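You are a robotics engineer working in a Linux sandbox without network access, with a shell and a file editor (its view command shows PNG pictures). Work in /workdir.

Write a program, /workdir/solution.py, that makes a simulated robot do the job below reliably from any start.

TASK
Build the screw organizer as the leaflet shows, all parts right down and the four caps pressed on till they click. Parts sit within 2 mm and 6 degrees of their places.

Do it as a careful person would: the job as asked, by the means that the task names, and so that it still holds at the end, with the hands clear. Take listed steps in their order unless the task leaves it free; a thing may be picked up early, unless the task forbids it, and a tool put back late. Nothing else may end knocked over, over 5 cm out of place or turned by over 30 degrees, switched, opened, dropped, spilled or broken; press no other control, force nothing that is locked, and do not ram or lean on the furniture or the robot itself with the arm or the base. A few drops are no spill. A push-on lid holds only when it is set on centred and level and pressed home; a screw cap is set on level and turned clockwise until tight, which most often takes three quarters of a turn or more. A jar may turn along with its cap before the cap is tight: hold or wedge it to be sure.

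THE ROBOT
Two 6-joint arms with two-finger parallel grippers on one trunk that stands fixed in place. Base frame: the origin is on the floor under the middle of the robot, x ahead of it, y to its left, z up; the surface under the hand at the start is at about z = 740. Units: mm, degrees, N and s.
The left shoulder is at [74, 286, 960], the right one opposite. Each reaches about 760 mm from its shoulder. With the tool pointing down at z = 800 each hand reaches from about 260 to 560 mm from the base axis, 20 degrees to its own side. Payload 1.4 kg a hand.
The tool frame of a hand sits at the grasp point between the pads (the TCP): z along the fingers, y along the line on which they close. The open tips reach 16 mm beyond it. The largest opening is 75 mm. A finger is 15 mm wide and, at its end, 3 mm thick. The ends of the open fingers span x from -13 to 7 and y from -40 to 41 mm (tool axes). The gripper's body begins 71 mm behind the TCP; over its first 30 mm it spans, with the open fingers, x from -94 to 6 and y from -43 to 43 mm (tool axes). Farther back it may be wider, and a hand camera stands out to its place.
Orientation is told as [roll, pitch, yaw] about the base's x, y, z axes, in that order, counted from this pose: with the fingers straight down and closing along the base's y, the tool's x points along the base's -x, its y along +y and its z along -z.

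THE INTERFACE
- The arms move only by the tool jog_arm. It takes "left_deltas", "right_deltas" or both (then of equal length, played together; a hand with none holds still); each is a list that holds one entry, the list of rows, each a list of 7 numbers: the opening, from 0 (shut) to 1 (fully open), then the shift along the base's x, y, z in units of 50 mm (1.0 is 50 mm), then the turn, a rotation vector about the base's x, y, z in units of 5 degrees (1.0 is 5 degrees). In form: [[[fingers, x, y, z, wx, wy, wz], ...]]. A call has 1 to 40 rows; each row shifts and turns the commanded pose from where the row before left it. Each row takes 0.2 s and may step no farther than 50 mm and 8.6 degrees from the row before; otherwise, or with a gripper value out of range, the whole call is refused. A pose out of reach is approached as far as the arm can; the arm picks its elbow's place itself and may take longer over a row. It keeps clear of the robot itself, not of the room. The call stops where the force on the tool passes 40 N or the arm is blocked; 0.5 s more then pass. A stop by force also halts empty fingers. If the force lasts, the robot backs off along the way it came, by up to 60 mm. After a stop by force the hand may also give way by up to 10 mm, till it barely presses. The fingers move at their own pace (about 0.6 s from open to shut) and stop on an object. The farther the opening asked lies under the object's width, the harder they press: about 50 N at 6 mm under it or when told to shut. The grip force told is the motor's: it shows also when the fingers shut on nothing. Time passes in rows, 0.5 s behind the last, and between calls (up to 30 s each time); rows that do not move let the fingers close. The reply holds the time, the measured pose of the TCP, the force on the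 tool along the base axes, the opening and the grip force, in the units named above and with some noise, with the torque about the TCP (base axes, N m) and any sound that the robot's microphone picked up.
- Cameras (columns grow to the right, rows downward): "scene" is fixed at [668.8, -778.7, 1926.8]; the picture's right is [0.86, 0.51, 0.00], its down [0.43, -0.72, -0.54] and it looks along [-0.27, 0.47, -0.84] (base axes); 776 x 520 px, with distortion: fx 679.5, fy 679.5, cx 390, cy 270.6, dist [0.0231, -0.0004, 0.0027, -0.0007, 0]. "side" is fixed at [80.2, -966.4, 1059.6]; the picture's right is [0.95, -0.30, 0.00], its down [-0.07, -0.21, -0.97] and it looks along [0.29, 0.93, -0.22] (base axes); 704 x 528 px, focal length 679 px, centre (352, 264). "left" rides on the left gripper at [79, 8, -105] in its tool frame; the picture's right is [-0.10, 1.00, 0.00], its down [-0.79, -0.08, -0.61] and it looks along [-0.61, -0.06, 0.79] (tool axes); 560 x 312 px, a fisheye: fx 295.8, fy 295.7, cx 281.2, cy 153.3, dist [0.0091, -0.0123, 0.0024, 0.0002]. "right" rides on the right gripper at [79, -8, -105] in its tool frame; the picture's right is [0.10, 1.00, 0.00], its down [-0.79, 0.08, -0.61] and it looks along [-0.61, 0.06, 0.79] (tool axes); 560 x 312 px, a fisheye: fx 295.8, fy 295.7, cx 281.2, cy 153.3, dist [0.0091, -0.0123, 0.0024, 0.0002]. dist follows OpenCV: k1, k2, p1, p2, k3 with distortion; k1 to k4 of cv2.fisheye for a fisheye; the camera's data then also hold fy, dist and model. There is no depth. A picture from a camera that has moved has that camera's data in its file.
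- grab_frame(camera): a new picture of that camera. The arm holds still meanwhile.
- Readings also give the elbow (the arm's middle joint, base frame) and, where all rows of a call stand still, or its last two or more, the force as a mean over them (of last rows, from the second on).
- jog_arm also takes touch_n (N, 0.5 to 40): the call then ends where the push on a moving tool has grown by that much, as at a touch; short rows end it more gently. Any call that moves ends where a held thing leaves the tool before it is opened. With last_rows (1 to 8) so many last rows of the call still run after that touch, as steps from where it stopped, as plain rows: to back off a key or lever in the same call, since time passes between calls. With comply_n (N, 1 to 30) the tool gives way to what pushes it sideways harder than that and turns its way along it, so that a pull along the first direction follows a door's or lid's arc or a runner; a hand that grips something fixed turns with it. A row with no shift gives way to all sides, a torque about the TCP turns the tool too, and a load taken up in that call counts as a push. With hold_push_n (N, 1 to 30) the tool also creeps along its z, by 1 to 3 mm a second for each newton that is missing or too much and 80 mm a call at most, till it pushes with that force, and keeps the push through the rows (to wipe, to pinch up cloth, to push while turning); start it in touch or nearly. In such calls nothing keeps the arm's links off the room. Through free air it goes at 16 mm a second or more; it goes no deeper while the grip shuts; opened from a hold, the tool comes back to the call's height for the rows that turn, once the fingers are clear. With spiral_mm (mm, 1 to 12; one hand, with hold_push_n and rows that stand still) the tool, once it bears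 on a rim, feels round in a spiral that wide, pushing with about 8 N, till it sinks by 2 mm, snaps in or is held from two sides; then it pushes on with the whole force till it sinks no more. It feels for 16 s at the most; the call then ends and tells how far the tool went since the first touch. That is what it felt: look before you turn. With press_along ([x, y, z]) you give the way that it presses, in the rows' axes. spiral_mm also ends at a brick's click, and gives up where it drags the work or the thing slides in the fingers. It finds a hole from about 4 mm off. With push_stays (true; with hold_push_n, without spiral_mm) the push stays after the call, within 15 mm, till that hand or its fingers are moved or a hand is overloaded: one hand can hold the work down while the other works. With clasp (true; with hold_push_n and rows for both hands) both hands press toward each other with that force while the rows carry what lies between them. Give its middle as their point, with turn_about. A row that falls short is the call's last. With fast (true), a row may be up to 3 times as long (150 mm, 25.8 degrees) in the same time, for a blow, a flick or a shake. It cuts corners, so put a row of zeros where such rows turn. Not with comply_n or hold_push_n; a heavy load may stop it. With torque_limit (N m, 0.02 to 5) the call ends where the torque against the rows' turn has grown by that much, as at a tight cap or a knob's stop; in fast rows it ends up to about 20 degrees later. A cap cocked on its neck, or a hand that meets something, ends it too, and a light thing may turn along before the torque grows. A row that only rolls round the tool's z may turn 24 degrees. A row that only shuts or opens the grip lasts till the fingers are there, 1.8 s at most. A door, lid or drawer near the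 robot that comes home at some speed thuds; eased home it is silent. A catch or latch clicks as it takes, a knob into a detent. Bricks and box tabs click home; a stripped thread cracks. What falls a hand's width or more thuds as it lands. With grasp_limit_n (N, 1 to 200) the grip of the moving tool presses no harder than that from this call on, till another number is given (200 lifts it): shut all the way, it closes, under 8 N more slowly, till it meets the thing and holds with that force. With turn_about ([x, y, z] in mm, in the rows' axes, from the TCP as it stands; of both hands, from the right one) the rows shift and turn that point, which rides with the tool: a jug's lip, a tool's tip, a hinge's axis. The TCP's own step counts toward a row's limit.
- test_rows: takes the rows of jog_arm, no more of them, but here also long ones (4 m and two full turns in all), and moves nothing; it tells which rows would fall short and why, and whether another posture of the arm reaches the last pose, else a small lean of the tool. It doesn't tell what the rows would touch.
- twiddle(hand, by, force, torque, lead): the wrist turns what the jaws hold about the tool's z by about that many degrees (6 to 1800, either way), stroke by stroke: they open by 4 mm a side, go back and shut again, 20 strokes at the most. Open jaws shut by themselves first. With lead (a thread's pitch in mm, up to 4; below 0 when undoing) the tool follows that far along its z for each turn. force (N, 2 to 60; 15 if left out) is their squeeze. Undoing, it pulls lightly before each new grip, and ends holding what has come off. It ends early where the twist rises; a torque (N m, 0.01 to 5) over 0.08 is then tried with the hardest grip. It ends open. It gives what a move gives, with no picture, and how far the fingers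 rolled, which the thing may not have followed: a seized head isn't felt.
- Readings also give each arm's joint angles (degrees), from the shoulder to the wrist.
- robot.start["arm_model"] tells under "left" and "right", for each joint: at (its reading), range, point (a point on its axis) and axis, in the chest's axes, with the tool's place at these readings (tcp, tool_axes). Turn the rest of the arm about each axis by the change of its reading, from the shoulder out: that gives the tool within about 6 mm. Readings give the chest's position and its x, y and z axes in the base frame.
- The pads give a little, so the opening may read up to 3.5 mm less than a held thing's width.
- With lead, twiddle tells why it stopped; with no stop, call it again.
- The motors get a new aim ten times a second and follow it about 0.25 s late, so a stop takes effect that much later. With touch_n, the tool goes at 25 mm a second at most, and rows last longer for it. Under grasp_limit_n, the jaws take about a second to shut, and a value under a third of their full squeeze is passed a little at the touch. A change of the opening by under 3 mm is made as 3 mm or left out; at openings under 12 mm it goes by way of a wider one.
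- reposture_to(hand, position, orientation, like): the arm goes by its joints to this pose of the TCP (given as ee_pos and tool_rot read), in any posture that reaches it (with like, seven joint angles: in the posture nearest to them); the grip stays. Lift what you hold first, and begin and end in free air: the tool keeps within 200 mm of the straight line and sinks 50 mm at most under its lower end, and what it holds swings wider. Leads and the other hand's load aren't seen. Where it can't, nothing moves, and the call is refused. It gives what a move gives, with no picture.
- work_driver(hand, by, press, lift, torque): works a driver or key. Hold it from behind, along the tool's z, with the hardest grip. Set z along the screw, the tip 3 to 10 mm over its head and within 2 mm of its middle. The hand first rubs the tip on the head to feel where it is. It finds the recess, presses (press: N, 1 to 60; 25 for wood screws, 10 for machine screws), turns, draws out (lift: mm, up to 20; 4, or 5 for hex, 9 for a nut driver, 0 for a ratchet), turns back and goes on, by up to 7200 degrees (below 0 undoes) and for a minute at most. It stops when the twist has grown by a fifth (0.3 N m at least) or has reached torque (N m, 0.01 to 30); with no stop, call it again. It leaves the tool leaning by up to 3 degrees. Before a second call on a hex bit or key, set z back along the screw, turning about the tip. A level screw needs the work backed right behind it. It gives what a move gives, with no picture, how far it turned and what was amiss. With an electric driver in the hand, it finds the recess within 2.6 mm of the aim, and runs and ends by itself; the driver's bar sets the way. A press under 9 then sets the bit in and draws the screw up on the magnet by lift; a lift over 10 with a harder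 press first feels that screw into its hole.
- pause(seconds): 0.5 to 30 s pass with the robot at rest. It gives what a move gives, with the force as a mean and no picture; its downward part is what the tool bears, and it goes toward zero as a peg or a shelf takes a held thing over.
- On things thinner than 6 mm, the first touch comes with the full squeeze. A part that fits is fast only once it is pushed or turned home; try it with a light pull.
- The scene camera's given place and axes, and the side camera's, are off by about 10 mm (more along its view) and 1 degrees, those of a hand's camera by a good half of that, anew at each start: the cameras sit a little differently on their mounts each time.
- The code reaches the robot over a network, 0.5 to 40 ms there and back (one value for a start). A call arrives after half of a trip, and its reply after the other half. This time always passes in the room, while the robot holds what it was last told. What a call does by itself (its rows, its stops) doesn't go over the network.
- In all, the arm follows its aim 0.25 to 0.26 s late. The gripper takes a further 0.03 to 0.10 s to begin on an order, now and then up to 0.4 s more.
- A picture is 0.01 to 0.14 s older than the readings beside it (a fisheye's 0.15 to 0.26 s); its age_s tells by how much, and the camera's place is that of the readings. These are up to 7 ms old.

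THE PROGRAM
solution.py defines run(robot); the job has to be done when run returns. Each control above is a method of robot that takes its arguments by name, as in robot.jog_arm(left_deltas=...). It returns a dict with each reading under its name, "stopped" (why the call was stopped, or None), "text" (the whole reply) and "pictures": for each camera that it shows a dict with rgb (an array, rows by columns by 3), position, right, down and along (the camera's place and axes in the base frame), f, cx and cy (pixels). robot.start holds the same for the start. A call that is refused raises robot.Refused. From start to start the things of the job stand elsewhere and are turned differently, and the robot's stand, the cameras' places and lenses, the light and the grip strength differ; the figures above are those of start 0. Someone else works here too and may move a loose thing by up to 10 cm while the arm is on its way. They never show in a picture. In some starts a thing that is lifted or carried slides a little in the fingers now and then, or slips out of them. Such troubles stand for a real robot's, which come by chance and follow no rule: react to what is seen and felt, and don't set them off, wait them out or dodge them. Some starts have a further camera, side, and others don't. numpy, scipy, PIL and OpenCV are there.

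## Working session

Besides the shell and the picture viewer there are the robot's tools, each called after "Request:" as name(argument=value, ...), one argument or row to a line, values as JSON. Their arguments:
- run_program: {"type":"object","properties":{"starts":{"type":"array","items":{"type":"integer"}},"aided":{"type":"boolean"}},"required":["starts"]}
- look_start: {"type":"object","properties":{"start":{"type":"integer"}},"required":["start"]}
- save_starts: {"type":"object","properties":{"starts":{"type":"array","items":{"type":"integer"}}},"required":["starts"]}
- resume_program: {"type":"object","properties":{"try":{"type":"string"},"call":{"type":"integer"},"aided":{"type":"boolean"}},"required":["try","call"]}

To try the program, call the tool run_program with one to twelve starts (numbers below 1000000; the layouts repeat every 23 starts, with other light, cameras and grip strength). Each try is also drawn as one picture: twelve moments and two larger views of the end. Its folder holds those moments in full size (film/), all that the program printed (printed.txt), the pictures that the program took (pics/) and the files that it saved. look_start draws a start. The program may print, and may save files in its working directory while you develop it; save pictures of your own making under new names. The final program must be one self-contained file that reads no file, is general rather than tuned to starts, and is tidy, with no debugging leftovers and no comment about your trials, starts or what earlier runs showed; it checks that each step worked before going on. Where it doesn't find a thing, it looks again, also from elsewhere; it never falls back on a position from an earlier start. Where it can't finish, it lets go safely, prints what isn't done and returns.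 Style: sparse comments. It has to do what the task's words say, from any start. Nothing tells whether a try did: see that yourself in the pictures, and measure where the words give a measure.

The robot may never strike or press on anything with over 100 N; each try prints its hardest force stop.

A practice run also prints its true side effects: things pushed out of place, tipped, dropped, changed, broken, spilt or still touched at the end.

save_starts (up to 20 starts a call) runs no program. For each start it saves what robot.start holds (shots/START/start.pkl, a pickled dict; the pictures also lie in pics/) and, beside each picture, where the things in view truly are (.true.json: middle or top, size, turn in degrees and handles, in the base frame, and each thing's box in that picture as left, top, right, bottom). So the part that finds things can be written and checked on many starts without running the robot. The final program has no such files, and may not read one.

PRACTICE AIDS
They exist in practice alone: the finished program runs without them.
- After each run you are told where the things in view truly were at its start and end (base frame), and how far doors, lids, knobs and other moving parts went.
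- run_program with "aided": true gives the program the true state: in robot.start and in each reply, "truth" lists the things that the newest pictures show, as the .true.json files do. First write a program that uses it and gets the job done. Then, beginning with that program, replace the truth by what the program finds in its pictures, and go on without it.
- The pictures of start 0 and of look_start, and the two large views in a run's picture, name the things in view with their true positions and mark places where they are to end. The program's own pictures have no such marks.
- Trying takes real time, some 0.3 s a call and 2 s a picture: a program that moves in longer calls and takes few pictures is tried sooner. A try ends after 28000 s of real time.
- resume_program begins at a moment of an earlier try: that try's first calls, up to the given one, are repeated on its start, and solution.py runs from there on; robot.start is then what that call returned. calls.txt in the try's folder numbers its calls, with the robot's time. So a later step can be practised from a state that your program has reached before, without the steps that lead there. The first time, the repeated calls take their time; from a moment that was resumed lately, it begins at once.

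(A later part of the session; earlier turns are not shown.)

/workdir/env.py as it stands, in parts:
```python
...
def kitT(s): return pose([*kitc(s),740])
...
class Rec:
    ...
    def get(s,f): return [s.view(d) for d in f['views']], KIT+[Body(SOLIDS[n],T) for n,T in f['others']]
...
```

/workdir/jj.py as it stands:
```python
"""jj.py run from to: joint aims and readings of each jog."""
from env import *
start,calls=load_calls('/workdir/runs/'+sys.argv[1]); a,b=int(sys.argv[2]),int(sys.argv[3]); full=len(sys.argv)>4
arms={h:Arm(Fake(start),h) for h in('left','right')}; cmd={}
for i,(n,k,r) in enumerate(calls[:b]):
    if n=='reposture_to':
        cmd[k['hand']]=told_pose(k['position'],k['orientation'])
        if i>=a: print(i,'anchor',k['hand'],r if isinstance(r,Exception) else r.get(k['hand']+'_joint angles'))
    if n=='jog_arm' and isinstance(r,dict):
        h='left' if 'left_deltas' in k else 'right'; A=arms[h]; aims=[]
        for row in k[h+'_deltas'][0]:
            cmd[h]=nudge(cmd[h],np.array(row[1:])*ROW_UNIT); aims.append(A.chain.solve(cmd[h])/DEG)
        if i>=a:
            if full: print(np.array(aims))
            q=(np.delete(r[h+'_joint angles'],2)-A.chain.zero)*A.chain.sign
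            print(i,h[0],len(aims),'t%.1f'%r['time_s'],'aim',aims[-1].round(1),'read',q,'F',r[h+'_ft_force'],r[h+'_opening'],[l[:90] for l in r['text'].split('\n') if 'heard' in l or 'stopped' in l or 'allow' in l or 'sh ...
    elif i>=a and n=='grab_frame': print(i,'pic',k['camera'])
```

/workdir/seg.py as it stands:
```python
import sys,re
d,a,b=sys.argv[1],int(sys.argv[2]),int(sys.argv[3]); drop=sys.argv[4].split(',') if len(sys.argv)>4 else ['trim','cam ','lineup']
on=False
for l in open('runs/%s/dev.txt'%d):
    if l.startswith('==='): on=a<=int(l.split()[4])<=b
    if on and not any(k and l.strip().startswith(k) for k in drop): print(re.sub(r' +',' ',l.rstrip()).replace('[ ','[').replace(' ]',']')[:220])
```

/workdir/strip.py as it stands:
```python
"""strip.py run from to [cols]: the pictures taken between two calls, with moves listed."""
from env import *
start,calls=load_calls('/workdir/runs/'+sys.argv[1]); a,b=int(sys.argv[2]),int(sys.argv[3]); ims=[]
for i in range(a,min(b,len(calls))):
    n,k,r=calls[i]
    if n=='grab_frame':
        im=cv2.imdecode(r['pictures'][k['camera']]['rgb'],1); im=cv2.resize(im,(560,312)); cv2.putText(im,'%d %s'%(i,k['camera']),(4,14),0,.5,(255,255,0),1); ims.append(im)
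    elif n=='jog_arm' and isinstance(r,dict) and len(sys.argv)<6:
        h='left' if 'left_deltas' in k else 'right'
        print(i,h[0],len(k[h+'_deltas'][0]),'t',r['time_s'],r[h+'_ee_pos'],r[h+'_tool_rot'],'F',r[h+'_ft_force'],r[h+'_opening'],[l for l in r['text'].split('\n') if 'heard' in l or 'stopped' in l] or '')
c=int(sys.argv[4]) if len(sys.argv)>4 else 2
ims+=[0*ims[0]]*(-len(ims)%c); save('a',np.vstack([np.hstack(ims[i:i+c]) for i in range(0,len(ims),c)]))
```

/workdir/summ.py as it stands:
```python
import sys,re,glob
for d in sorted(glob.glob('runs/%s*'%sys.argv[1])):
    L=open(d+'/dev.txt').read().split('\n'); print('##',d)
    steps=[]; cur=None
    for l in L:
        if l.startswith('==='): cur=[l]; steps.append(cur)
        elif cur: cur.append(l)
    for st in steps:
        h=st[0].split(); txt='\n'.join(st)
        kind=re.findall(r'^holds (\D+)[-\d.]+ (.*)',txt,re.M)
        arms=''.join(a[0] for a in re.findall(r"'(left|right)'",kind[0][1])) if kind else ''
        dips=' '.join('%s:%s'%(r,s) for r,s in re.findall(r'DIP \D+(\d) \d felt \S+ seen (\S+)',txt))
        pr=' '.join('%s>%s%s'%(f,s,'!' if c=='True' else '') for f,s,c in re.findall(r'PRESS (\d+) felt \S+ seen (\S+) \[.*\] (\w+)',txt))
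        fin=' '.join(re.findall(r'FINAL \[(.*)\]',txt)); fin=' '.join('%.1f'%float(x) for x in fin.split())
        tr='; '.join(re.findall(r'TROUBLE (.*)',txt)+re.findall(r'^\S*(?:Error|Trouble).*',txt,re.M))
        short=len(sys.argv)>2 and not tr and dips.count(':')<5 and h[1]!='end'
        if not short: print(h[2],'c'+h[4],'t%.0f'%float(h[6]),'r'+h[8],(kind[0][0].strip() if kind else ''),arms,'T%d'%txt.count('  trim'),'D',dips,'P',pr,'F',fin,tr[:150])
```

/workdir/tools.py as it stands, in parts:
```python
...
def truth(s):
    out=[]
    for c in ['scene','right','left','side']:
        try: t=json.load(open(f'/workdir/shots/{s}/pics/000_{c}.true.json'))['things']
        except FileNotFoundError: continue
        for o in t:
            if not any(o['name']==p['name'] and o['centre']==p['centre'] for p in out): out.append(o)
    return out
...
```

```bash
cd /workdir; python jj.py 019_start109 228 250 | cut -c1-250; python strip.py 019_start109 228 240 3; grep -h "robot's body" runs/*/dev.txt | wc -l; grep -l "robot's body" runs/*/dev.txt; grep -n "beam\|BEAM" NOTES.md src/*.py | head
```

```text
228 pic scene
229 l 12 t405.3 aim [ -0.2 -12.4 135.1  58.3   0.    3.5] read [ -1.2 -11.6 134.4  58.8  -0.    3.6] F [0.6, -1.2, -0.6] 39.6 ["left joints allow a turn about the tool's z of: [120.0, -130.0]"]
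230 pic left
231 l 5 t406.9 aim [  0.4 -12.8 135.2  58.1   0.1   3.8] read [ -0.6 -11.9 134.6  58.7  -0.    3.8] F [1.0, 0.0, 0.2] 39.6 ["left joints allow a turn about the tool's z of: [120.0, -130.0]"]
232 l 17 t407.9 aim [  0.    6.4 150.3  23.9   0.1   3.3] read [ -0.8 -10.  135.9  55.1  -0.    3.7] F [1.2, -0.6, 2.8] 39.6 ['left hand out of reach, approached as far as the arm can: row 2 (row 2: the arm would meet', "left joints allow a turn abou
233 anchor left [1.0, -10.0, 0.0, 135.9, 54.9, 90.0, -3.7]
234 l 14 t411.9 aim [ -0.2 -14.2 113.1  81.8   0.1   4.2] read [ -0.3 -14.  113.4  81.5  -0.    4.2] F [-1.2, 0.0, -1.8] 39.6 ["left joints allow a turn about the tool's z of: [120.0, -130.0]"]
235 pic scene
236 l 22 t417.3 aim [ -9.7   6.4 134.5  58.4 -15.8 -98.9] read [ -9.7   6.2 134.4  58.8 -15.6 -98.9] F [-1.3, 0.4, -0.1] 39.6 ["left joints allow a turn about the tool's z of: [230.0, -10.0]"]
237 pic left
238 l 37 t427.0 aim [-21.8  28.  117.4  69.9  -2.8 111.8] read [-21.8  28.  117.7  69.6  -2.6 111.9] F [-1.4, 1.4, -0.1] 39.6 ["left joints allow a turn about the tool's z of: [0.0, -240.0]"]
239 pic left
240 pic scene
241 l 31 t449.8 aim [  0.1 -10.7 133.6  59.8  -0.3   3.3] read [ -0.  -10.5 133.4  60.2  -0.3   2.9] F [1.5, 0.2, 0.1] 39.6 ["left joints allow a turn about the tool's z of: [120.0, -130.0]"]
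242 pic left
243 l 17 t451.0 aim [  0.1   7.9 148.4  26.3  -0.1   3.9] read [ -0.   -8.2 136.8  53.5  -0.2   3.5] F [-0.5, -0.4, 2.3] 39.6 ['left hand out of reach, approached as far as the arm can: row 3 (row 3: the arm would meet', "left joints allow a turn abo
244 anchor left [0.2, -8.2, 0.0, 136.7, 53.3, 90.3, -3.5]
245 l 14 t455.1 aim [  0.4 -13.5 114.9  80.4  -0.2   3.8] read [  0.5 -13.3 115.1  80.1  -0.3   4.2] F [-0.4, 1.7, -0.6] 39.6 ["left joints allow a turn about the tool's z of: [120.0, -130.0]"]
246 pic scene
247 l 13 t458.6 aim [-29.9  33.6 113.8  66.8 -14.7 -71.8] read [-29.8  33.8 114.2  66.7 -14.5 -71.9] F [-0.5, -0.2, 0.3] 39.6 ["left joints allow a turn about the tool's z of: [200.0, -40.0]"]
248 pic left
249 l 18 t464.3 aim [  16.3   17.1  130.9   56.6   -1.6 -108.9] read [  16.4   17.3  131.2   56.5   -1.7 -108.8] F [-0.8, -0.5, -0.5] 39.6 ["left joints allow a turn about the tool's z of: [240.0, 0.0]"]
229 l 12 t 405.3 [214.8, 299.3, 897.2] [-0.1, 1.6, -4.7] F [0.6, -1.2, -0.6] 39.6 
231 l 5 t 406.9 [214.7, 301.2, 897.1] [-0.1, 1.4, -4.4] F [1.0, 0.0, 0.2] 39.6 
232 l 17 t 407.9 [219.7, 300.6, 885.6] [-0.1, 1.0, -4.5] F [1.2, -0.6, 2.8] 39.6 
234 l 14 t 411.9 [219.9, 302.4, 995.9] [0.0, 0.9, -4.5] F [-1.2, 0.0, -1.8] 39.6 
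236 l 22 t 417.3 [233.3, 273.2, 837.0] [17.6, -17.6, 83.8] F [-1.3, 0.4, -0.1] 39.6 
238 l 37 t 427.0 [270.4, 268.2, 820.6] [-34.1, -10.4, -131.3] F [-1.4, 1.4, -0.1] 39.6 
10
runs/019_start109/dev.txt
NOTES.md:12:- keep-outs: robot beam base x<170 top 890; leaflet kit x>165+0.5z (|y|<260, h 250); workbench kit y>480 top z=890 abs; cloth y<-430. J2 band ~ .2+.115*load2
src/g_room.py:5:LEAFLET_X, BEAM_X, BEAM_TOP = 186, 168, 120
src/g_room.py:21:            BEAM_TOP * (ahead < BEAM_X), leaflet, 2000 * (x > 395), 165 * (y > 475) * (x > -165), 70 * (y < -440)]))
```

View /workdir/v/a.png

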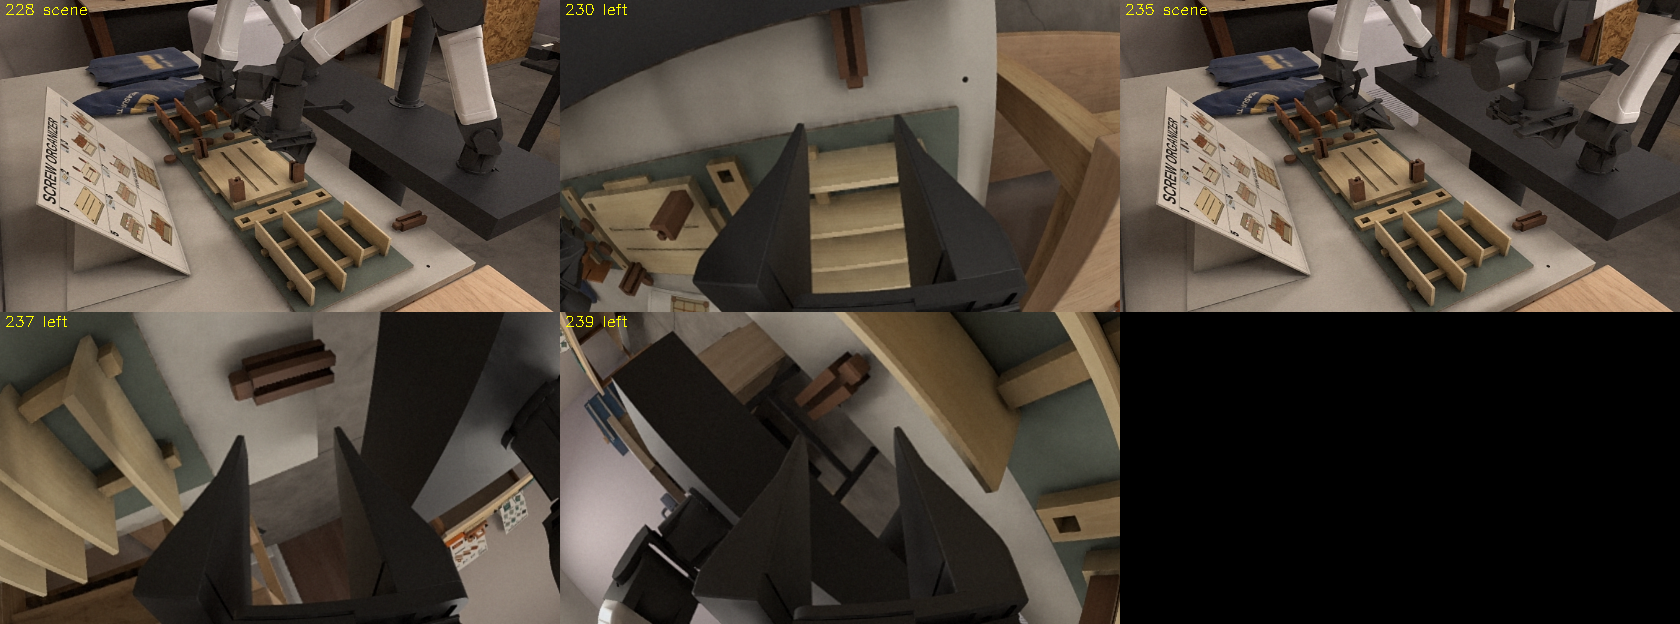

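```bash
cd /workdir; python summ.py 019_start112 short | cut -c1-200; grep -n -B3 "held up" runs/019_start112/dev.txt | cut -c1-200 | head -40; grep -n -B6 "held up" runs/019_start111/dev.txt | cut -c1-200 | head -20
```

```text
## runs/019_start112
0 c26 t47 r302 cap rlr T3 D  P  F  no way to a place where the hands can meet
5 c376 t506 r1858 long divider r T4 D  P  F  a part does not come off its place
5 c401 t550 r1958 long divider r T1 D  P  F  a part does not come off its place
5 c423 t591 r2060 long divider r T0 D  P  F  the long divider has shifted
5 c428 t604 r2089 long divider r T0 D  P  F  the long divider has slid in the hand
8 c648 t837 r2800   T0 D  P  F  no grasp takes the long wall to its place
8 c650 t837 r2819 long wall lr T4 D  P  F  the right arm was held up
8 c679 t916 r3000 long wall - r T0 D  P  F  the right arm was held up
8 c683 t921 r3030 long wall - r T0 D  P  F  the right arm was held up
8 c687 t926 r3060 long wall - r T0 D  P  F  the right arm was held up
8 c691 t932 r3090 long wall - r T0 D  P  F  the right arm was held up
8 c695 t937 r3115 long wall - r T0 D  P  F  the right arm was held up
8 c699 t942 r3140 long wall - r T0 D  P  F  the long wall has slid in the hand
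9 c740 t989 r3310   T0 D  P  F  no grasp takes the long wall to its place
9 c742 t989 r3318   T0 D  P  F  no grasp takes the long wall to its place
9 c744 t989 r3328   T0 D  P  F  no grasp takes the long wall to its place
9 c746 t989 r3340   T0 D  P  F  no grasp takes the long wall to its place
9 c748 t989 r3349   T0 D  P  F  no grasp takes the long wall to its place
9 c750 t989 r3359   T0 D  P  F  no grasp takes the long wall to its place
9 c752 t989 r3369   T0 D  P  F  no grasp takes the long wall to its place
9 c754 t989 r3379   T0 D  P  F  no grasp takes the long wall to its place
9 c756 t989 r3390   T0 D  P  F  no grasp takes the long wall to its place
9 c758 t989 r3399   T0 D  P  F  no grasp takes the long wall to its place
9 c761 t1027 r3419   T0 D  P  F  
900-  regrip [ -1.14   1.81   2.58   0.77 -29.82   3.65] q 0.45 n 18 grip [ -0.5    1.81   2.7    0.78 -29.92   3.65]
901-holds long wall -1.6 [('right', [10.0, -0.0, -21.0], [-0.26, 0.0, 0.97])]
902-    travel right [ 1.04 -0.44 -0.59 -1.23 -4.67 -0.39] [-0.08 -0.07 -0.1   0.11 -0.04  0.04] [ 0.16  0.   -0.06  0.02  0.02 -0.03]
903:TROUBLE the right arm was held up
--
906-kit [ 0.15 -0.12 -0.    0.    0.   -0.02] q 0.75 n 728
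907-holds long wall -1.6 [('right', [-10.0, -0.0, 21.0], [0.26, 0.0, -0.97])]
908-    travel right [ 0.87 -0.44 -0.57 -1.2  -4.79 -0.29] [-0.08 -0.11 -0.1   0.11 -0.04 -0.  ] [ 0.16 -0.03  0.04  0.02  0.02 -0.06]
909:TROUBLE the right arm was held up
--
912-kit [ 0.14 -0.11 -0.    0.    0.   -0.01] q 0.75 n 727
913-holds long wall -1.6 [('right', [-10.0, -0.0, 21.0], [0.26, 0.0, -0.97])]
914-    travel right [ 0.78 -0.44 -0.63 -1.13 -4.82 -0.09] [-0.08 -0.11 -0.1   0.11 -0.04 -0.  ] [ 0.16 -0.03  0.04  0.02  0.02 -0.06]
915:TROUBLE the right arm was held up
--
918-kit [ 0.15 -0.15 -0.    0.    0.   -0.02] q 0.75 n 726
919-holds long wall -1.6 [('right', [-10.0, -0.0, 21.0], [0.26, 0.0, -0.97])]
920-    travel right [ 0.59 -0.44 -0.64 -0.95 -4.71 -0.09] [-0.08 -0.11 -0.1   0.11 -0.04 -0.  ] [ 0.16 -0.03  0.04  0.02  0.02 -0.06]
921:TROUBLE the right arm was held up
--
924-kit [ 0.18 -0.12 -0.    0.    0.   -0.02] q 0.75 n 725
925-holds long wall -1.6 [('right', [-10.0, -0.0, 21.0], [0.26, 0.0, -0.97])]
926-    travel right [ 0.54 -0.45 -0.59 -1.06 -4.47 -0.08] [-0.08 -0.11 -0.1   0.11 -0.04 -0.  ] [ 0.16 -0.03  0.04  0.02  0.02 -0.06]
927:TROUBLE the right arm was held up
--
930-kit [ 0.19 -0.12 -0.    0.    0.   -0.02] q 0.75 n 725
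931-holds long wall -1.6 [('right', [-10.0, -0.0, 21.0], [0.26, 0.0, -0.97])]
932-    travel right [ 0.52 -0.46 -0.67 -0.89 -4.16 -0.08] [-0.02 -0.11 -0.1   0.11 -0.04 -0.  ] [ 0.12 -0.03  0.04  0.02  0.02 -0.06]
933:TROUBLE the right arm was held up
951- FINAL [ 0.22 -2.19 -0.23  0.17  0.01 -0.16]
952-=== step 9 call 710 t 984.0 real 3461 cpu 241
953-kit [ 0.16  0.07 -0.   -0.    0.    0.01] q 0.76 n 913
954-costs long wall [[1.7]] [[0, 0]]
955-holds long wall 1.5 [('left', [0.0, 0.0, -20.0], [-0.38, 0.0, 0.92])]
956-    travel left [ 0.16  0.71 -3.07  1.04 -0.24 -0.09] [-0.05 -0.18  0.08  0.05  0.02 -0.01] [ 0.12 -0.14 -0.04  0.07  0.11 -0.09]
957:TROUBLE the left arm was held up
```

```bash
cd /workdir; cat env.py | head -30; cat > t88.py <<'E'
from env import *
for s in range(23):
    K=kitT(s); out=[]
    for o in truth(s):
        if 'corner post' in o['name'] or 'cap' in o['name']:
            c=np.array(o['centre'])-K[:3,3]
            if abs(c[1]-168)<2 and abs(c[2]-44)<2 or abs(c[1]+168)<2 and abs(c[2]-22)<3: continue
            out.append('%s(%d,%d,%d%s)'%('P' if 'post' in o['name'] else 'c',*c,' t%d'%o['tilt'] if o.get('tilt',0)>5 else ''))
    print(s,K[:2,3].astype(int),' '.join(out))
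E
python t88.py
```

```text
import os; os.environ['OMP_NUM_THREADS']='1'; os.environ['OPENBLAS_NUM_THREADS']='1'
import time,glob,sys
from tools import *
for f in sorted(glob.glob('/workdir/src/*.py')): exec(compile(open(f).read(),f,'exec'))
np.set_printoptions(precision=2,suppress=True,linewidth=170)
def kitc(s):
    t=truth(s); w=[o['centre'] for o in t if 'wall' in o['name'] or 'divider' in o['name']]
    C={0:(395,-120),9:(395,30),14:(395,30),17:(395,-20),2:(445,30),8:(445,30),3:(445,-70),6:(445,-70),11:(445,-20),13:(445,-20),21:(445,-120),7:(545,-220),10:(545,-220),20:(545,-220),22:(545,-120)}
    return np.array(C.get(s%23,(495,30)),float)
def kitT(s): return pose([*kitc(s),740])
def overlay(v,B,k=2,others=[],im=None):
    if im is None: im=cv2.resize(np.clip(v.smooth*1.3,0,255).astype(np.uint8),None,fx=k,fy=k,interpolation=cv2.INTER_CUBIC)
    o=Outline(v,B,others,v.eye,2,1.5)
    t,w=o.match(np.zeros(6),0.8)
    for u,ww in zip(o.pixels,w):
        cv2.circle(im,tuple(np.round(((u+.5)*k-.5)*16).astype(int)),8,(0,255,0) if ww>.5 else (255,0,255),-1,cv2.LINE_AA,4)
    return im
def rp(f):
    p=json.load(open(f[:-4]+'.json')); p['rgb']=cv2.imread(f)[...,::-1].copy(); return p
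class Fake:
    Refused=RuntimeError
    def __init__(s,start): s.start=start
class Replay:
    Refused=RuntimeError
    def __init__(s,folder,check=True):
        s.start,s.calls=load_calls(folder); s.n=0; s.t=0
    def __getattr__(s,name):
        def call(**kw):
            n,k,r=s.calls[s.n]; s.n+=1
            assert n==name,(n,name,s.n)
0 [ 395 -120] P(-126,271,35) P(-131,344,35) P(138,222,35) P(186,309,35) P(-135,-113,11) P(139,-107,11)
1 [495  30] P(-160,250,35) P(-177,188,35) P(179,333,35) P(138,178,35) P(-165,-201,11 t180) P(-28,-197,20 t34) P(141,-131,11)
2 [445  30] P(-133,300,35) P(-164,373,12 t90) P(139,374,35) P(135,192,35) P(-143,-183,11) P(-59,-201,20) P(136,-140,11)
3 [445 -70] P(-140,245,35) P(-165,-128,12 t90) P(178,295,35) P(-172,-201,11) P(-37,-145,20 t24)
4 [495  30] P(-157,290,35) P(-143,176,35) P(175,188,12 t90) P(152,245,35) P(-132,-232,11) P(-25,-212,20) P(138,-136,11)
5 [495  30] P(-158,85,35) P(-140,257,35) P(147,235,35) P(156,337,35) P(-103,-202,20 t34) P(155,-133,11)
6 [445 -70] P(-168,366,12 t90) P(-165,196,35) P(164,290,12 t90) P(158,228,12 t90) P(-139,-235,11) P(-30,-193,20 t34) P(40,-145,20 t25)
7 [ 545 -220] P(-134,-50,35) P(-169,-97,35) P(173,343,35) P(133,263,35) P(125,-101,11 t34)
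8 [445  30] P(-126,338,35) P(-129,208,35) P(129,286,35) P(-99,-215,20)
9 [395  30] P(-144,168,35) P(-161,335,35) P(139,204,35) P(145,265,35) P(-131,-261,11) P(148,-171,11)
10 [ 545 -220] P(-144,-26,35) P(-147,364,35) P(124,262,35) P(171,238,35) P(-136,-216,11 t34) P(133,-147,11 t34)
11 [445 -20] P(-149,289,35) P(-171,180,35) P(166,318,35) P(128,367,35) P(-139,-160,11) P(135,-82,11 t34)
12 [495  30] P(-174,343,35) P(-167,130,12 t90) P(139,183,35) P(143,236,35) P(-138,-103,11) P(147,-93,11)
13 [445 -20] P(-42,406,44) P(-17,202,44) P(167,294,35) P(143,213,35) P(-125,-161,11 t34) P(174,-147,11 t180)
14 [395  30] P(-148,381,35) P(-164,274,35) P(136,214,35) P(149,284,35) P(-168,-208,11)
15 [495  30] P(137,-55,16 t90) P(-171,117,35) P(160,302,35) P(135,216,35) P(-142,-214,11) P(157,-108,15 t142)
16 [495  30] P(-137,218,35) P(-79,409,44) P(159,267,12 t90) P(-160,-225,11)
17 [395 -20] P(-56,224,21 t90) P(-188,322,12 t90) P(177,283,35) P(124,197,35) P(-171,-239,11 t180) P(136,-145,11)
18 [495  30] P(-152,261,35) P(150,-67,35) P(155,371,35) P(147,168,35) P(-176,-235,11)
19 [495  30] P(-161,241,35) P(-64,408,44) P(161,294,12 t90) P(135,182,35) P(-144,-171,11 t180) P(132,-167,11)
20 [ 545 -220] P(-175,-171,35) P(-162,-45,35) P(142,212,35) P(-153,-120,11) P(-58,-199,20 t34) P(137,-82,11 t34)
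21 [ 445 -120] P(-54,402,44) P(-159,-147,35) P(171,245,35) P(166,320,35) P(-124,-94,11 t34) P(-53,-207,20) P(121,-127,11 t7)
22 [ 545 -120] P(-31,213,44) P(-154,-102,35) P(146,303,35) P(154,174,12 t90) P(-125,-151,11 t34)
```

```bash
cd /workdir; python summ.py 019_start94 | cut -c1-200; python seg.py 019_start94 300 470 "trim,cam ,lineup,travel,line " | cut -c1-200 | head -90
```

```text
## runs/019_start94
0 c27 t66 r406 corner post lr T28 D 0:4.0 P 4>0.4 F -0.1 0.4 0.0 -0.5 -0.1 -0.2 
1 c102 t178 r945 corner post l T7 D 0:1.9 0:6.0 P 4>-0.1 F 0.1 -0.3 -0.3 -0.0 -0.2 0.1 
2 c143 t230 r1160 corner post l T25 D 0:2.0 0:2.5 P 4>0.0 F -0.1 0.1 -0.3 -0.2 -0.1 -0.1 
3 c209 t303 r1435 corner post l T26 D 0:1.5 0:6.8 P 4>-0.3 F 0.5 -0.3 -0.2 -0.1 0.1 -0.5 
4 c275 t366 r1659 long divider r T26 D 0:1.9 0:3.6 P 4>-0.5 F 0.1 0.0 -0.3 0.1 -0.4 0.2 
5 c342 t439 r1880 long divider r T16 D  P  F  the long divider has slid in the hand
5 c382 t489 r2018 long divider - r T24 D 0:2.2 0:2.4 P  F  the long divider has slid in the hand
5 c436 t535 r2181 long divider - r T166 D 0:0.2 0:0.3 0:0.7 0:0.7 0:0.2 0:0.3 0:0.3 0:0.4 0:0.9 0:0.8 0:0.9 0:0.9 P  F  the long divider does not go in
5 c732 t890 r3686 long divider r T65 D 0:0.9 0:0.8 0:0.7 0:0.8 0:0.9 0:0.8 0:0.3 0:4.3 P 4>-0.7 F  the long divider is not in its place
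5 c935 t1187 r4580   T0 D  P  F  no grasp takes the long divider to its place
5 c942 t1210 r4626   T0 D  P  F  no grasp takes the long divider to its place
5 c944 t1210 r4646   T0 D  P  F  no grasp takes the long divider to its place
5 c946 t1210 r4666   T0 D  P  F  no grasp takes the long divider to its place
5 c948 t1210 r4685   T0 D  P  F  no grasp takes the long divider to its place
5 c950 t1210 r4704   T0 D  P  F  no grasp takes the long divider to its place
5 c953 t1258 r4728   T0 D  P  F  
=== step 5 call 342 t 438.9 real 1880 cpu 129
kit [-0.07 0.06 -0. 0. 0. -0.03] q 0.79 n 969
costs long divider [[0.8]] [[0, 0]]
holds long divider 0.8 [('right', [0.0, 0.0, 20.0], [0.26, 0.0, -0.97])]
 sight [-0.21 -0.62 -0.31 -0.36 0.5 0.16] q 0.75 n 173
 sight [0.5 -0.01 0.02 0.55 -1.21 -0.11] q 0.67 n 193
 closed 5.0 6.0 [0.13 0. 1.28 0. 0.23 0.]
 regrip [0.41 -0.44 2.86 -0.57 -5.29 0.37] q 0.65 n 115 grip [0.54 -0.44 4.14 -0.57 -5.06 0.36]
holds long divider -4.5 [('right', [2.0, -0.0, 24.0], [0.17, 0.0, -0.98])]
 watcher [0.54 0.6 0.74 0.82] 40 own 1.2
 regrip [0.98 -0.24 3. 0.32 -1.25 0.01] q 0.64 n 182 grip [1.52 -0.68 7.14 -0.25 -6.31 0.36]
 bundle [0.64] [3.75 -0.93 6.73 -0.36 -6.2 0.45]
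 bundle [0.49] [3.5 -0.65 7.13 -0.92 -7.86 0.45]
 bundle [0.56] [3.08 -0.29 10.1 -0.68 -8.57 0.2]
TROUBLE the long divider has slid in the hand
kit [-0.11 0.01 0. 0. 0. -0.03] q 0.78 n 1054
=== step 5 call 382 t 488.7 real 2018 cpu 138
kit [-0.12 0.03 0. 0. 0. -0.04] q 0.78 n 1054
holds long divider -4.3 [('right', [2.0, -0.0, 30.0], [0.11, 0.0, -0.99])]
 watcher [0.56 0.6 0.67 0.85] 40 own 1.3
 regrip [0.51 -0.36 3.32 1.77 2.16 -0.43] q 0.78 n 226 grip [0.65 -0.4 13.97 1.06 -6.41 -0.35]
 bundle [0.79] [2.81 -0.07 13.57 1.1 -6.36 -0.33]
 bundle [0.76] [2.79 -0.03 13.46 -0.17 -6.46 -0.23]
 bundle [0.66] [2.84 -0.07 13.77 0.6 -6.27 -0.31]
 bundle [0.78] [2.74 0.01 13.46 0.23 -6.44 -0.25]
 bundle [0.78] [2.77 -0.04 13.42 -0.21 -6.4 -0.21]
 bundle [0.66] [2.74 -0.04 13.69 0.62 -6.46 -0.31]
 bundle [0.64] [2.62 -0.12 13.8 1.14 -6.27 -0.27]
 DIP long divider 0 0 felt 2.4 seen 2.2 [-1.29 -1.16 -2.16] [0. 0.]
 bundle [0.63] [2.77 -0.07 13.61 0.89 -6.16 -0.25]
 DIP long divider 0 0 felt 3.0 seen 2.4 [-1.59 -1.02 -2.43] [0. 0.]
 bundle [0.67] [2.83 -0.01 13.25 0.8 -5.15 -0.34]
TROUBLE the long divider has slid in the hand
kit [-0.07 -0.04 0. -0. 0. -0.04] q 0.79 n 1105
=== step 5 call 436 t 535.3 real 2181 cpu 145
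kit [-0.06 -0.02 0. -0. 0. -0.03] q 0.79 n 1105
holds long divider -4.5 [('right', [1.0, -0.0, 34.0], [0.17, 0.0, -0.99])]
 watcher [0.53 0.59 0.63 0.79] 40 own 1.27
 regrip [0.29 -0.01 0.12 -0.14 0.14 0.24] q 0.64 n 227 grip [1.37 -0.32 13.75 0.67 -5.01 -0.09]
 bundle [0.64] [3.07 -0.14 13.41 0.73 -4.96 -0.12]
 bundle [0.68] [3.06 0.03 13.62 0.98 -4.77 -0.13]
 bundle [0.69] [2.99 0.06 13.57 0.88 -4.79 -0.15]
 bundle [0.68] [2.95 0.04 13.55 0.9 -4.77 -0.15]
 bundle [0.63] [2.96 0.05 13.42 0.6 -4.93 -0.06]
 bundle [0.66] [3.02 0.09 13.46 0.83 -4.73 -0.15]
 bundle [0.67] [2.96 0.05 13.44 0.77 -4.97 -0.14]
 DIP long divider 0 0 felt 0.3 seen 0.2 [-2.51 8.48 -0.24] [0. 0.]
 bundle [0.66] [2.93 0.04 13.37 0.69 -5.08 -0.11]
 DIP long divider 0 0 felt 0.5 seen 0.3 [-2.29 8.58 -0.32] [0. 0.]
 bundle [0.66] [3.06 0.05 13.26 0.91 -4.9 -0.16]
 bundle [0.66] [3.08 0.06 13.36 0.86 -4.95 -0.18]
 bundle [0.66] [3.07 0.08 13.4 0.84 -4.83 -0.18]
 bundle [0.65] [3.04 0.15 13.44 0.87 -4.83 -0.12]
 bundle [0.66] [2.98 0.14 13.5 0.91 -5.03 -0.16]
 bundle [0.67] [2.95 0.11 13.45 0.81 -5.28 -0.11]
 DIP long divider 0 1 felt 0.8 seen 0.7 [-1.75 8.39 -0.67] [-0.01 0.05]
 bundle [0.67] [2.96 0.09 13.28 0.83 -5.34 -0.11]
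 DIP long divider 0 1 felt 1.1 seen 0.7 [-1.62 8.39 -0.73] [-0.01 0.05]
 bundle [0.67] [2.98 0.1 13.7 0.97 -5.4 -0.19]
 bundle [0.66] [3. 0.12 13.53 0.85 -5.13 -0.16]
 bundle [0.62] [3.01 0.15 13.26 0.55 -5.22 -0.08]
 bundle [0.66] [2.96 0.16 13.66 0.89 -5.43 -0.17]
 bundle [0.64] [3.04 0.08 13.1 0.5 -5.09 -0.07]
 bundle [0.67] [2.8 0.15 13.47 0.86 -5.54 -0.11]
 DIP long divider 0 2 felt -0.0 seen 0.2 [-1.31 7.7 -0.18] [-0.01 0.05]
 bundle [0.67] [2.86 0.16 13.53 0.88 -5.58 -0.12]
 DIP long divider 0 2 felt 0.3 seen 0.3 [-1.16 7.72 -0.33] [-0.01 0.05]
 watcher [0.55 0.59 0.63 0.77] 40 own 1.28
 regrip [0.44 -0.15 -0.37 0.06 0.31 0.03] q 0.63 n 216 grip [1.39 -0.3 13.57 0.94 -5.27 -0.1]
 bundle [0.61] [3.12 0.03 13.14 0.71 -5.3 -0.07]
 bundle [0.61] [3.13 0. 13.07 0.7 -5.26 0.]
 bundle [0.61] [3.11 0.01 12.98 0.66 -5.31 -0.]
 bundle [0.61] [2.95 0.07 13.05 0.25 -5.41 0.06]
 bundle [0.61] [2.85 0.21 13.42 0.31 -5.54 -0.03]
 bundle [0.61] [2.75 0.21 13.85 0.78 -5.77 -0.08]
 bundle [0.66] [2.74 0.16 13.44 0.99 -5.75 -0.12]
 DIP long divider 0 3 felt 1.0 seen 0.3 [-0.72 6.52 -0.25] [-0.01 0.05]
 bundle [0.67] [2.79 0.11 13.28 0.96 -5.72 -0.04]
 DIP long divider 0 3 felt 0.9 seen 0.4 [-0.65 6.47 -0.39] [-0.01 0.05]
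 bundle [0.53] [2.88 0.08 13.41 0.66 -5.68 -0.16]
 bundle [0.62] [2.97 -0.01 13.17 0.54 -5.47 -0.11]
 bundle [0.61] [3. 0.01 13.1 0.52 -5.48 -0.15]
 bundle [0.52] [2.86 0.27 13.09 0.57 -5.63 -0.2]
 DIP long divider 0 4 felt 1.0 seen 0.9 [1.42 1.77 -0.86] [-0.01 0.05]
 bundle [0.51] [2.94 0.1 12.93 0.83 -5.62 -0.23]
 DIP long divider 0 4 felt 1.0 seen 0.8 [1.42 1.54 -0.75] [-0.01 0.05]
 bundle [0.55] [2.84 0.2 13.5 0.03 -5.78 -0.08]
 bundle [0.62] [3.04 0.08 13.15 0.72 -5.35 -0.19]
 bundle [0.62] [3.11 0.04 13.11 0.61 -5.28 -0.13]
 bundle [0.62] [3.02 0.02 13.21 0.73 -5.27 -0.11]
```

```bash
cd /workdir; cat src/c_vision.py
```

```text
# ---------------------------------------------------------------- pictures

ALBEDO = np.array([[180, 176, 170], [84, 96, 86], [200, 176, 128], [165, 95, 58], [128, 86, 66], [25, 25, 26],
                   [130, 125, 120]], float)
# Log red over green, log green over blue and log green of each material, against those of lit pine.
LIT = np.array([[-.07, -.18, .05], [-.16, -.13, -.55], [0, 0, .1], [.29, .16, -.3], [.2, .01, -.6], [-.11, -.24, -1.1]])
SHADED = np.array([[-.04, -.12, -.8], [-.15, -.1, -1.4], [.08, .2, -1], [.42, .42, -1.4], [.3, .18, -1.7], [-.08, -.2, -3]])
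TINT_SD = np.array([0.04, 0.06, 0.2])
GAMMA, EDGE_SHRINK = 1.6, 0.2


def sample(image, pixels):
    pixels = np.asarray(pixels, np.float32)
    flat = pixels.reshape(-1, 2)
    flat = np.vstack([flat, np.zeros((256 - len(flat) % 256, 2), np.float32)]).reshape(-1, 256, 2)
    out = cv2.remap(image, flat, None, cv2.INTER_LINEAR, borderMode=cv2.BORDER_REPLICATE)
    return out.reshape((-1,) + image.shape[2:])[:pixels.size // 2].reshape(pixels.shape[:-1] + image.shape[2:])


class View:
    """A picture with its lens. T is the camera's pose; robot holds the arms' bodies in the camera's frame."""

    def __init__(self, picture):
        rgb = np.float32(picture['rgb'][..., :3])
        self.size = np.array(rgb.shape[1::-1])
        self.f = np.array([picture['f'], picture.get('fy', picture['f'])], float)
        self.c = np.array([picture['cx'], picture['cy']], float)
        self.fisheye = picture.get('model') == 'fisheye'
        self.k = np.r_[np.asarray(picture.get('dist', []), float), np.zeros(5)][:5]
        self.T = self.told = frame(picture['down'], picture['along'], picture['position'])
        self.robot, self.placed, self.cov = [], True, spread(0.5, 0.03)
        grey = rgb[::4, ::4].mean(2)
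        self.smooth = cv2.GaussianBlur(rgb, (0, 0), 0.6) * np.float32(120 / np.percentile(grey, 68))
        self.cast = np.array([0.13, 0.25, 5.0])

    def _bend(self, xy):
        r2 = (xy ** 2).sum(-1, keepdims=True)
        k = self.k
        if self.fisheye:
            return xy * (1 + r2 * (k[0] + r2 * (k[1] + r2 * (k[2] + r2 * k[3]))))
        r2 = np.minimum(r2, 2.0)
        return xy * (1 + r2 * (k[0] + r2 * (k[1] + r2 * k[4])) + 2 * (xy @ k[[3, 2]])[..., None]) + r2 * k[[3, 2]]

    def project(self, points, T=None):
        p = move(inv(self.T if T is None else T), points)
        if self.fisheye:
            r = norm(p[..., :2], keepdims=True) + 1e-9
            xy = p[..., :2] / r * np.minimum(np.arctan2(r, p[..., 2:]), 1.5)
        else:
            xy = p[..., :2] / np.maximum(p[..., 2:], 1e-3)
        return self._bend(xy) * self.f + self.c

    def rays(self, pixels):
        goal = (pixels - self.c) / self.f
        xy = goal.copy()
        for _ in range(4):
            xy += goal - self._bend(xy)
        if self.fisheye:
            r = norm(xy, keepdims=True) + 1e-9
            d = np.concatenate([xy / r * np.sin(r), np.cos(r)], -1)
        else:
            d = unit(np.concatenate([xy, np.ones_like(xy[..., :1])], -1))
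        return d @ self.T[:3, :3].T

    def shows(self, pixels, margin=2):
        return ((pixels >= margin) & (pixels <= self.size - 1 - margin)).all(-1)

    @property
    def eye(self):
        return self.T[:3, 3]

    @property
    def blockers(self):
        return [Body(b.solid, self.T @ b.T) for b in self.robot]

    @blockers.setter
    def blockers(self, bodies):
        self.robot = [Body(b.solid, inv(self.T) @ b.T) for b in bodies]

    def doubt(self, cov):
        """How many pixels the picture may be off for a covariance of the camera's pose."""
        points = self.eye + 300 * self.rays(self.size * grid((0.2, 0.8), (0.2, 0.6)))
        moved = self.project(points, nudge(self.T, np.linalg.cholesky(cov).T)) - self.project(points)
        return np.sqrt((moved ** 2).sum(0).mean())

    def hits(self, bodies, pixels):
        return Hits(list(bodies) + self.blockers, self.eye, self.rays(pixels))

    def tint(self, pixels):
        r, g, b = np.moveaxis(np.log(sample(self.smooth, pixels) + 4), -1, 0)
        return np.stack([r - g, g - b, g], -1) - self.cast

    def tune(self, bodies):
        """Takes the colour cast and exposure from the upward faces of what is known to be in view."""
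        pixels = grid(*[np.arange(4, n, 10) for n in self.size])
        hits = self.hits(bodies, pixels)
        ok = (hits.material <= PINE) & (hits.normal[:, 2] > 0.9) & ~hits.recess
        if ok.sum() > 15:
            self.cast = self.cast + np.median(self.tint(pixels[ok]) - LIT[hits.material[ok]], 0) + [0, 0, 0.1]

    def odds(self, pixels):
        """How well the colour at each pixel fits each material."""
        tint = np.float32(self.tint(pixels) / TINT_SD)
        fits = np.full(tint.shape[:-1] + (UNKNOWN + 1,), 0.005, np.float32)
        for m, (lit, way) in enumerate(zip(np.float32(LIT / TINT_SD), np.float32((SHADED - LIT) / TINT_SD))):
            off = tint - lit
            off -= np.clip(off @ way / (way @ way), 0, 1)[..., None] * way
            fits[..., m] = (1 + (off * off).sum(-1) / 6) ** -4
        return fits / fits.sum(-1, keepdims=True)


# ---------------------------------------------------------------- fitting models to picture edges

class Outline:
    """The visible edges of some bodies in one view, each point with the picture's edges found across it.

    share is a point's weight: those on one edge have a part of their error in common.
    """

    def __init__(self, view, bodies, others, pivot, reach, spacing):
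        rows = []
        for k, body in enumerate(bodies):
            near = max(norm(move(body.T, body.solid.centre) - view.eye) - body.solid.radius, 60)
            p, w, r, s, e = (a[body.solid.edges[2] < view.f[0] / near / spacing * 1.3] for a in body.solid.edges)
            rows.append((move(body.T, p), w @ body.T[:3, :3].T, r, s, e + 1000 * k, np.full(len(p), k)))
        P, ways, ranks, soft, edge, owner = map(np.concatenate, zip(*rows))
        u = view.project(P)
        along = view.project(P + ways * 0.1) - u
        keep = view.shows(u, 4) & (ranks < norm(along) * 10 / spacing)
        P, u, along, owner, soft, edge = (a[keep] for a in (P, u, unit(along), owner, soft, edge))
        n = along[:, ::-1] * [1, -1]
        beside = np.vstack([u - 0.4 * n, u + 0.4 * n])
        hits = view.hits(list(bodies) + list(others), beside)
        off_face = ((view.eye + view.rays(beside) * hits.depth[:, None] - np.vstack([P, P])) * hits.normal).sum(1)
        up = hits.normal[:, 2]
        light = (0.68 + np.where(up > 0, 0.32, 0.25) * up) * np.where(hits.recess, 0.62, 1)
        colour, material, depth, body, normal = (a.reshape((2, len(P)) + a.shape[1:]) for a in (
            ALBEDO[hits.material] * light[:, None], hits.material, hits.depth, hits.body, hits.normal))
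        distance = norm(P - view.eye)
        slack = 0.5 + 5 * distance / view.f[0]
        own = ((abs(depth - distance) < slack) | (abs(off_face).reshape(2, -1) < 0.05)) & (body == owner)
        black = bodies[0].solid.adds[0].material == BLACK
        keep = own.any(0) & (own | (depth > distance - slack)).all(0) & ((material == BLACK).sum(0) == black)
        alike = (material[0] == material[1]) & (soft | ((normal[0] * normal[1]).sum(1) > 0.7) & (norm(colour[1] - colour[0]) < 20))
        keep &= ~(own.all(0) & alike)
        self.points, self.pixels, self.normals = P[keep], u[keep], n[keep]
        self.material, self.contrast = material[:, keep], (colour[1] - colour[0])[keep]
        self.border = self.material[0] != self.material[1]
        self.sure = black | self.border & (self.material != UNKNOWN).all(0)
        self.worth = np.where(self.sure, 1, 0.5 * self.border)
        self.share = np.where(self.border, 1, 0.5) / (1 + 0.3 * np.bincount(edge[keep])[edge[keep]])
        self.slope = np.stack([((view.project(self.points + 0.1 * a) - self.pixels) * self.normals).sum(1) * 10
                               for a in (X, Y, Z)], 1)
        self.J = self.about(pivot)
        self._search(view, reach)
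        self.offset += EDGE_SHRINK * (own[0, keep].astype(int) - own[1, keep])[:, None] * (not black)

    def about(self, pivot):
        """Pixels across the edge for a shift of the bodies and a turn about the pivot."""
        return np.hstack([self.slope, np.cross(self.points - pivot, self.slope)])

    def _search(self, view, reach):
        s = np.arange(-reach - 2, reach + 2.01, 0.5)
        u, n = self.pixels[:, None], self.normals[:, None]
        line = u + s[:, None] * n
        profile = sum(sample(view.smooth, line + k * n[..., ::-1] * [1, -1]) for k in (-1.2, 0, 1.2)) / 3
        if reach <= 5:
            level = profile.mean(1, keepdims=True) + 1
            profile = level * (profile / level) ** GAMMA / GAMMA
        step, grey = profile[:, 3:] - profile[:, :-3], unit(profile[:, 3:] + profile[:, :-3])
        s = (s[3:] + s[:-3]) / 2
        light = (step * grey).sum(-1, keepdims=True) * grey
        step = light + (step - light) * np.float32(np.where(self.border, 3, 1))[:, None, None]
        against = np.einsum('nsc,nc->ns', step - 0.4 * self.border[:, None, None] * light, self.contrast) < 0
        r = norm(step) * ~(against & (self.sure | ~self.border & (norm(self.contrast) > 25))[:, None])
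        peak = (r[:, 1:-1] > r[:, :-2]) & (r[:, 1:-1] >= r[:, 2:]) & view.shows(line[:, 2:-3], 2)
        strength = np.where(peak, r[:, 1:-1], 0)
        best = np.argsort(-strength, 1)[:, :2 + int(reach) // 5]
        rows = np.arange(len(r))[:, None]
        a, b, c = r[rows, best], r[rows, best + 1], r[rows, best + 2]
        self.offset = s[best + 1] + np.clip(0.25 * (a - c) / np.minimum(a - 2 * b + c, -1e-6), -0.5, 0.5)
        strength = strength[rows, best]
        self.weight = np.clip((strength - 4) / 12, 0, 1) * np.where(self.sure, 1, 0.6)[:, None]
        self.weight *= np.sqrt(np.maximum(strength, 0) / np.maximum(strength[:, :1], 1))
        for material, k in zip(self.material, (-2.2, 2.2)):
            odds = view.odds(u + (self.offset[..., None] + k) * n)[rows[:, 0], :, material]
            self.weight *= np.where(material[:, None] == UNKNOWN, 1, np.minimum(0.3 + 3 * odds, 1))

    def match(self, d, sigma):
        """For a model shift d: each point's nearest picture edge and how far it is trusted."""
        w = self.weight * np.exp(-0.5 * ((self.offset - (self.J @ d)[:, None]) / sigma) ** 2)
        total = w.sum(1)
        return (w * self.offset).sum(1) / (total + 1e-9), total / (total + 0.12)

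    def support(self, ds, sigma):
        moved = np.float32(self.J @ ds.T)
        best = np.zeros_like(moved)
        for o, w in zip(np.float32(self.offset.T), np.float32(self.weight.T)):
            np.maximum(best, w[:, None] * np.maximum(1 - ((moved - o[:, None]) / (2 * sigma)) ** 2, 0), out=best)
        return best.sum(0)


def settle(outlines, prior, cov, sigmas, d):
    """Robust least squares for one pose change; returns it with the information from the edges."""
    pull = np.linalg.inv(cov)
    for sigma in sigmas:
        H, g = np.zeros_like(cov), np.zeros_like(d)
        for o in outlines:
            target, w = o.match(d, sigma)
            w = w * o.share * 2.5 / sigma ** 2
            H += o.J.T @ (o.J * w[:, None])
            g += o.J.T @ (w * target)
        d = np.linalg.solve(H + pull, g + pull @ prior)
    return d, H


class Fit:
    """A pose refined from the prior (T, cov). outline(T, reach) gives the edges; each stage is a reach in pixels."""

    def __init__(self, prior, cov, outline, stages, tries=0, start=None):
        T = prior if start is None else start
        if tries:
            T = nudge(T, self._rough(outline(T, stages[0]), cov, stages[0], tries))
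            stages = stages[1:]
        for reach in stages:
            outlines = outline(T, reach)
            fine = max(reach / 10, 0.6)
            d, self.information = settle(outlines, gap(prior, T), cov,
                                         [*np.geomspace(max(reach / 2.5, 0.8), fine, 6), fine, fine], np.zeros(6))
            T = nudge(T, d)
        self.T = T
        self.cov = np.linalg.inv(self.information + np.linalg.inv(cov))
        found = np.concatenate([o.match(d, 0.8)[1] for o in outlines])
        worth = np.concatenate([o.worth for o in outlines])
        self.count, self.quality = worth.sum(), found @ worth / (worth.sum() + 5)
        self.score = (found - 0.2 - 0.25 * worth).sum()

    @staticmethod
    def _rough(outlines, cov, reach, tries):
        sigma = max(reach / 11, 1)
        ds = RANDOM.normal(size=(tries, 6)) @ np.linalg.cholesky(cov).T
        ds = ds[np.argsort(-sum(o.support(ds, sigma) for o in outlines))[:2 + tries // 200]]
        ds = np.array([settle(outlines, np.zeros(6), cov, sigma * np.geomspace(1.5, 0.5, 7), d)[0] for d in ds])
        return ds[np.argmax(sum(o.support(ds, sigma / 2) for o in outlines))]


def fit_camera(view, prior, cov, bodies, others, stages, tries=0, start=None):
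    def outline(T, reach):
        view.T = T
        o = Outline(view, bodies, others, view.eye, reach, 3 + reach / 5)
        o.J = -o.J
        return [o]

    fit = Fit(prior, cov, outline, stages, tries, start)
    view.T = fit.T
    return fit


def fit_bodies(build, T, cov, views, others, stages, tries=0):
    """Fits the pose T of whatever build(T) gives."""
    def outline(T, reach):
        return [Outline(view, build(T), others, T[:3, 3], reach, 2 + reach / 8) for view in views]

    return Fit(T, cov, outline, stages, tries)


def fit_part(solid, *args):
    return fit_bodies(lambda T: [Body(solid, T)], *args)


def lever(origin, point):
    """How a pose change told about an origin is told about another point."""
    L = np.eye(6)
    L[:3, 3:] = np.cross(np.eye(3), point - origin).T
    return L


class Bundle:
    """Fits some bodies together with the cameras that see them; the first body rides with the first camera.

    Each body comes with a pivot, the pose expected of it and the covariance of that about the pivot.
    """

    def __init__(self, bodies, pivots, expected, covs, views, others):
        self.bodies, self.pivots, self.expected, self.views, self.others = bodies, pivots, expected, views, others
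        self.prior = block_diag(*covs, *[view.cov for view in views])
        self.count = len(bodies)

    def change(self, k, point):
        """How the unknowns move the body k, told about a point."""
        J = np.zeros((6, len(self.prior) // 6, 6))
        J[:, k] = lever(self.pivots[k], point)
        if k == 0:
            J[:, self.count] = lever(self.views[0].eye, point)
        return J.reshape(6, -1)

    def outlines(self, reach):
        found = []
        for (k, body), (j, view) in itertools.product(enumerate(self.bodies), enumerate(self.views)):
            o = Outline(view, [body], [b for b in self.bodies if b is not body] + self.others, view.eye, reach, 2.2)
            J = o.J @ self.change(k, view.eye)
            J[:, 6 * (self.count + j):][:, :6] -= o.J
            o.J = J
            found.append(o)
        return found

    def foresee(self):
        """The covariance that pictures from these views would leave."""
        H = sum(o.J.T @ (o.J * (5 * o.share * np.where(o.sure, 1, np.minimum(norm(o.contrast) / 100, 0.4)))[:, None])
                for o in self.outlines(1))
        return np.linalg.inv(H + np.linalg.inv(self.prior))

    def fit(self):
        """Moves bodies and cameras to their best poses; gives each body's share of edges found."""
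        wanted = np.concatenate([np.linalg.solve(lever(pivot, body.T[:3, 3]), gap(T, body.T))
                                 for body, pivot, T in zip(self.bodies, self.pivots, self.expected)] + [np.zeros(6)] * len(self.views))
        for reach in (4, 2.5):
            outlines = self.outlines(reach)
            d, _ = settle(outlines, wanted, self.prior, [*np.geomspace(reach / 2.5, 0.6, 5), 0.6], 0 * wanted)
            wanted = wanted - d
            for k, body in enumerate(self.bodies):
                body.T = nudge(body.T, self.change(k, body.T[:3, 3]) @ d)
            for view, step in zip(self.views, d.reshape(-1, 6)[self.count:]):
                view.T = nudge(view.T, step)
        found, worth = np.array([(o.match(d, 0.8)[1] @ o.worth, o.worth.sum()) for o in outlines]).reshape(self.count, -1, 2).sum(1).T
        return found / (worth + 5)


def stages_for(pixels):
    """Search reaches and the number of trial poses for a doubt of so many pixels."""
    reach = float(np.clip(3 * pixels + 2.5, 3, 45))
    return [reach] + [r for r in (12, 5, 2.5) if r < reach * 0.7 or r < 3], int(reach * 40) if reach > 7 else 0
```

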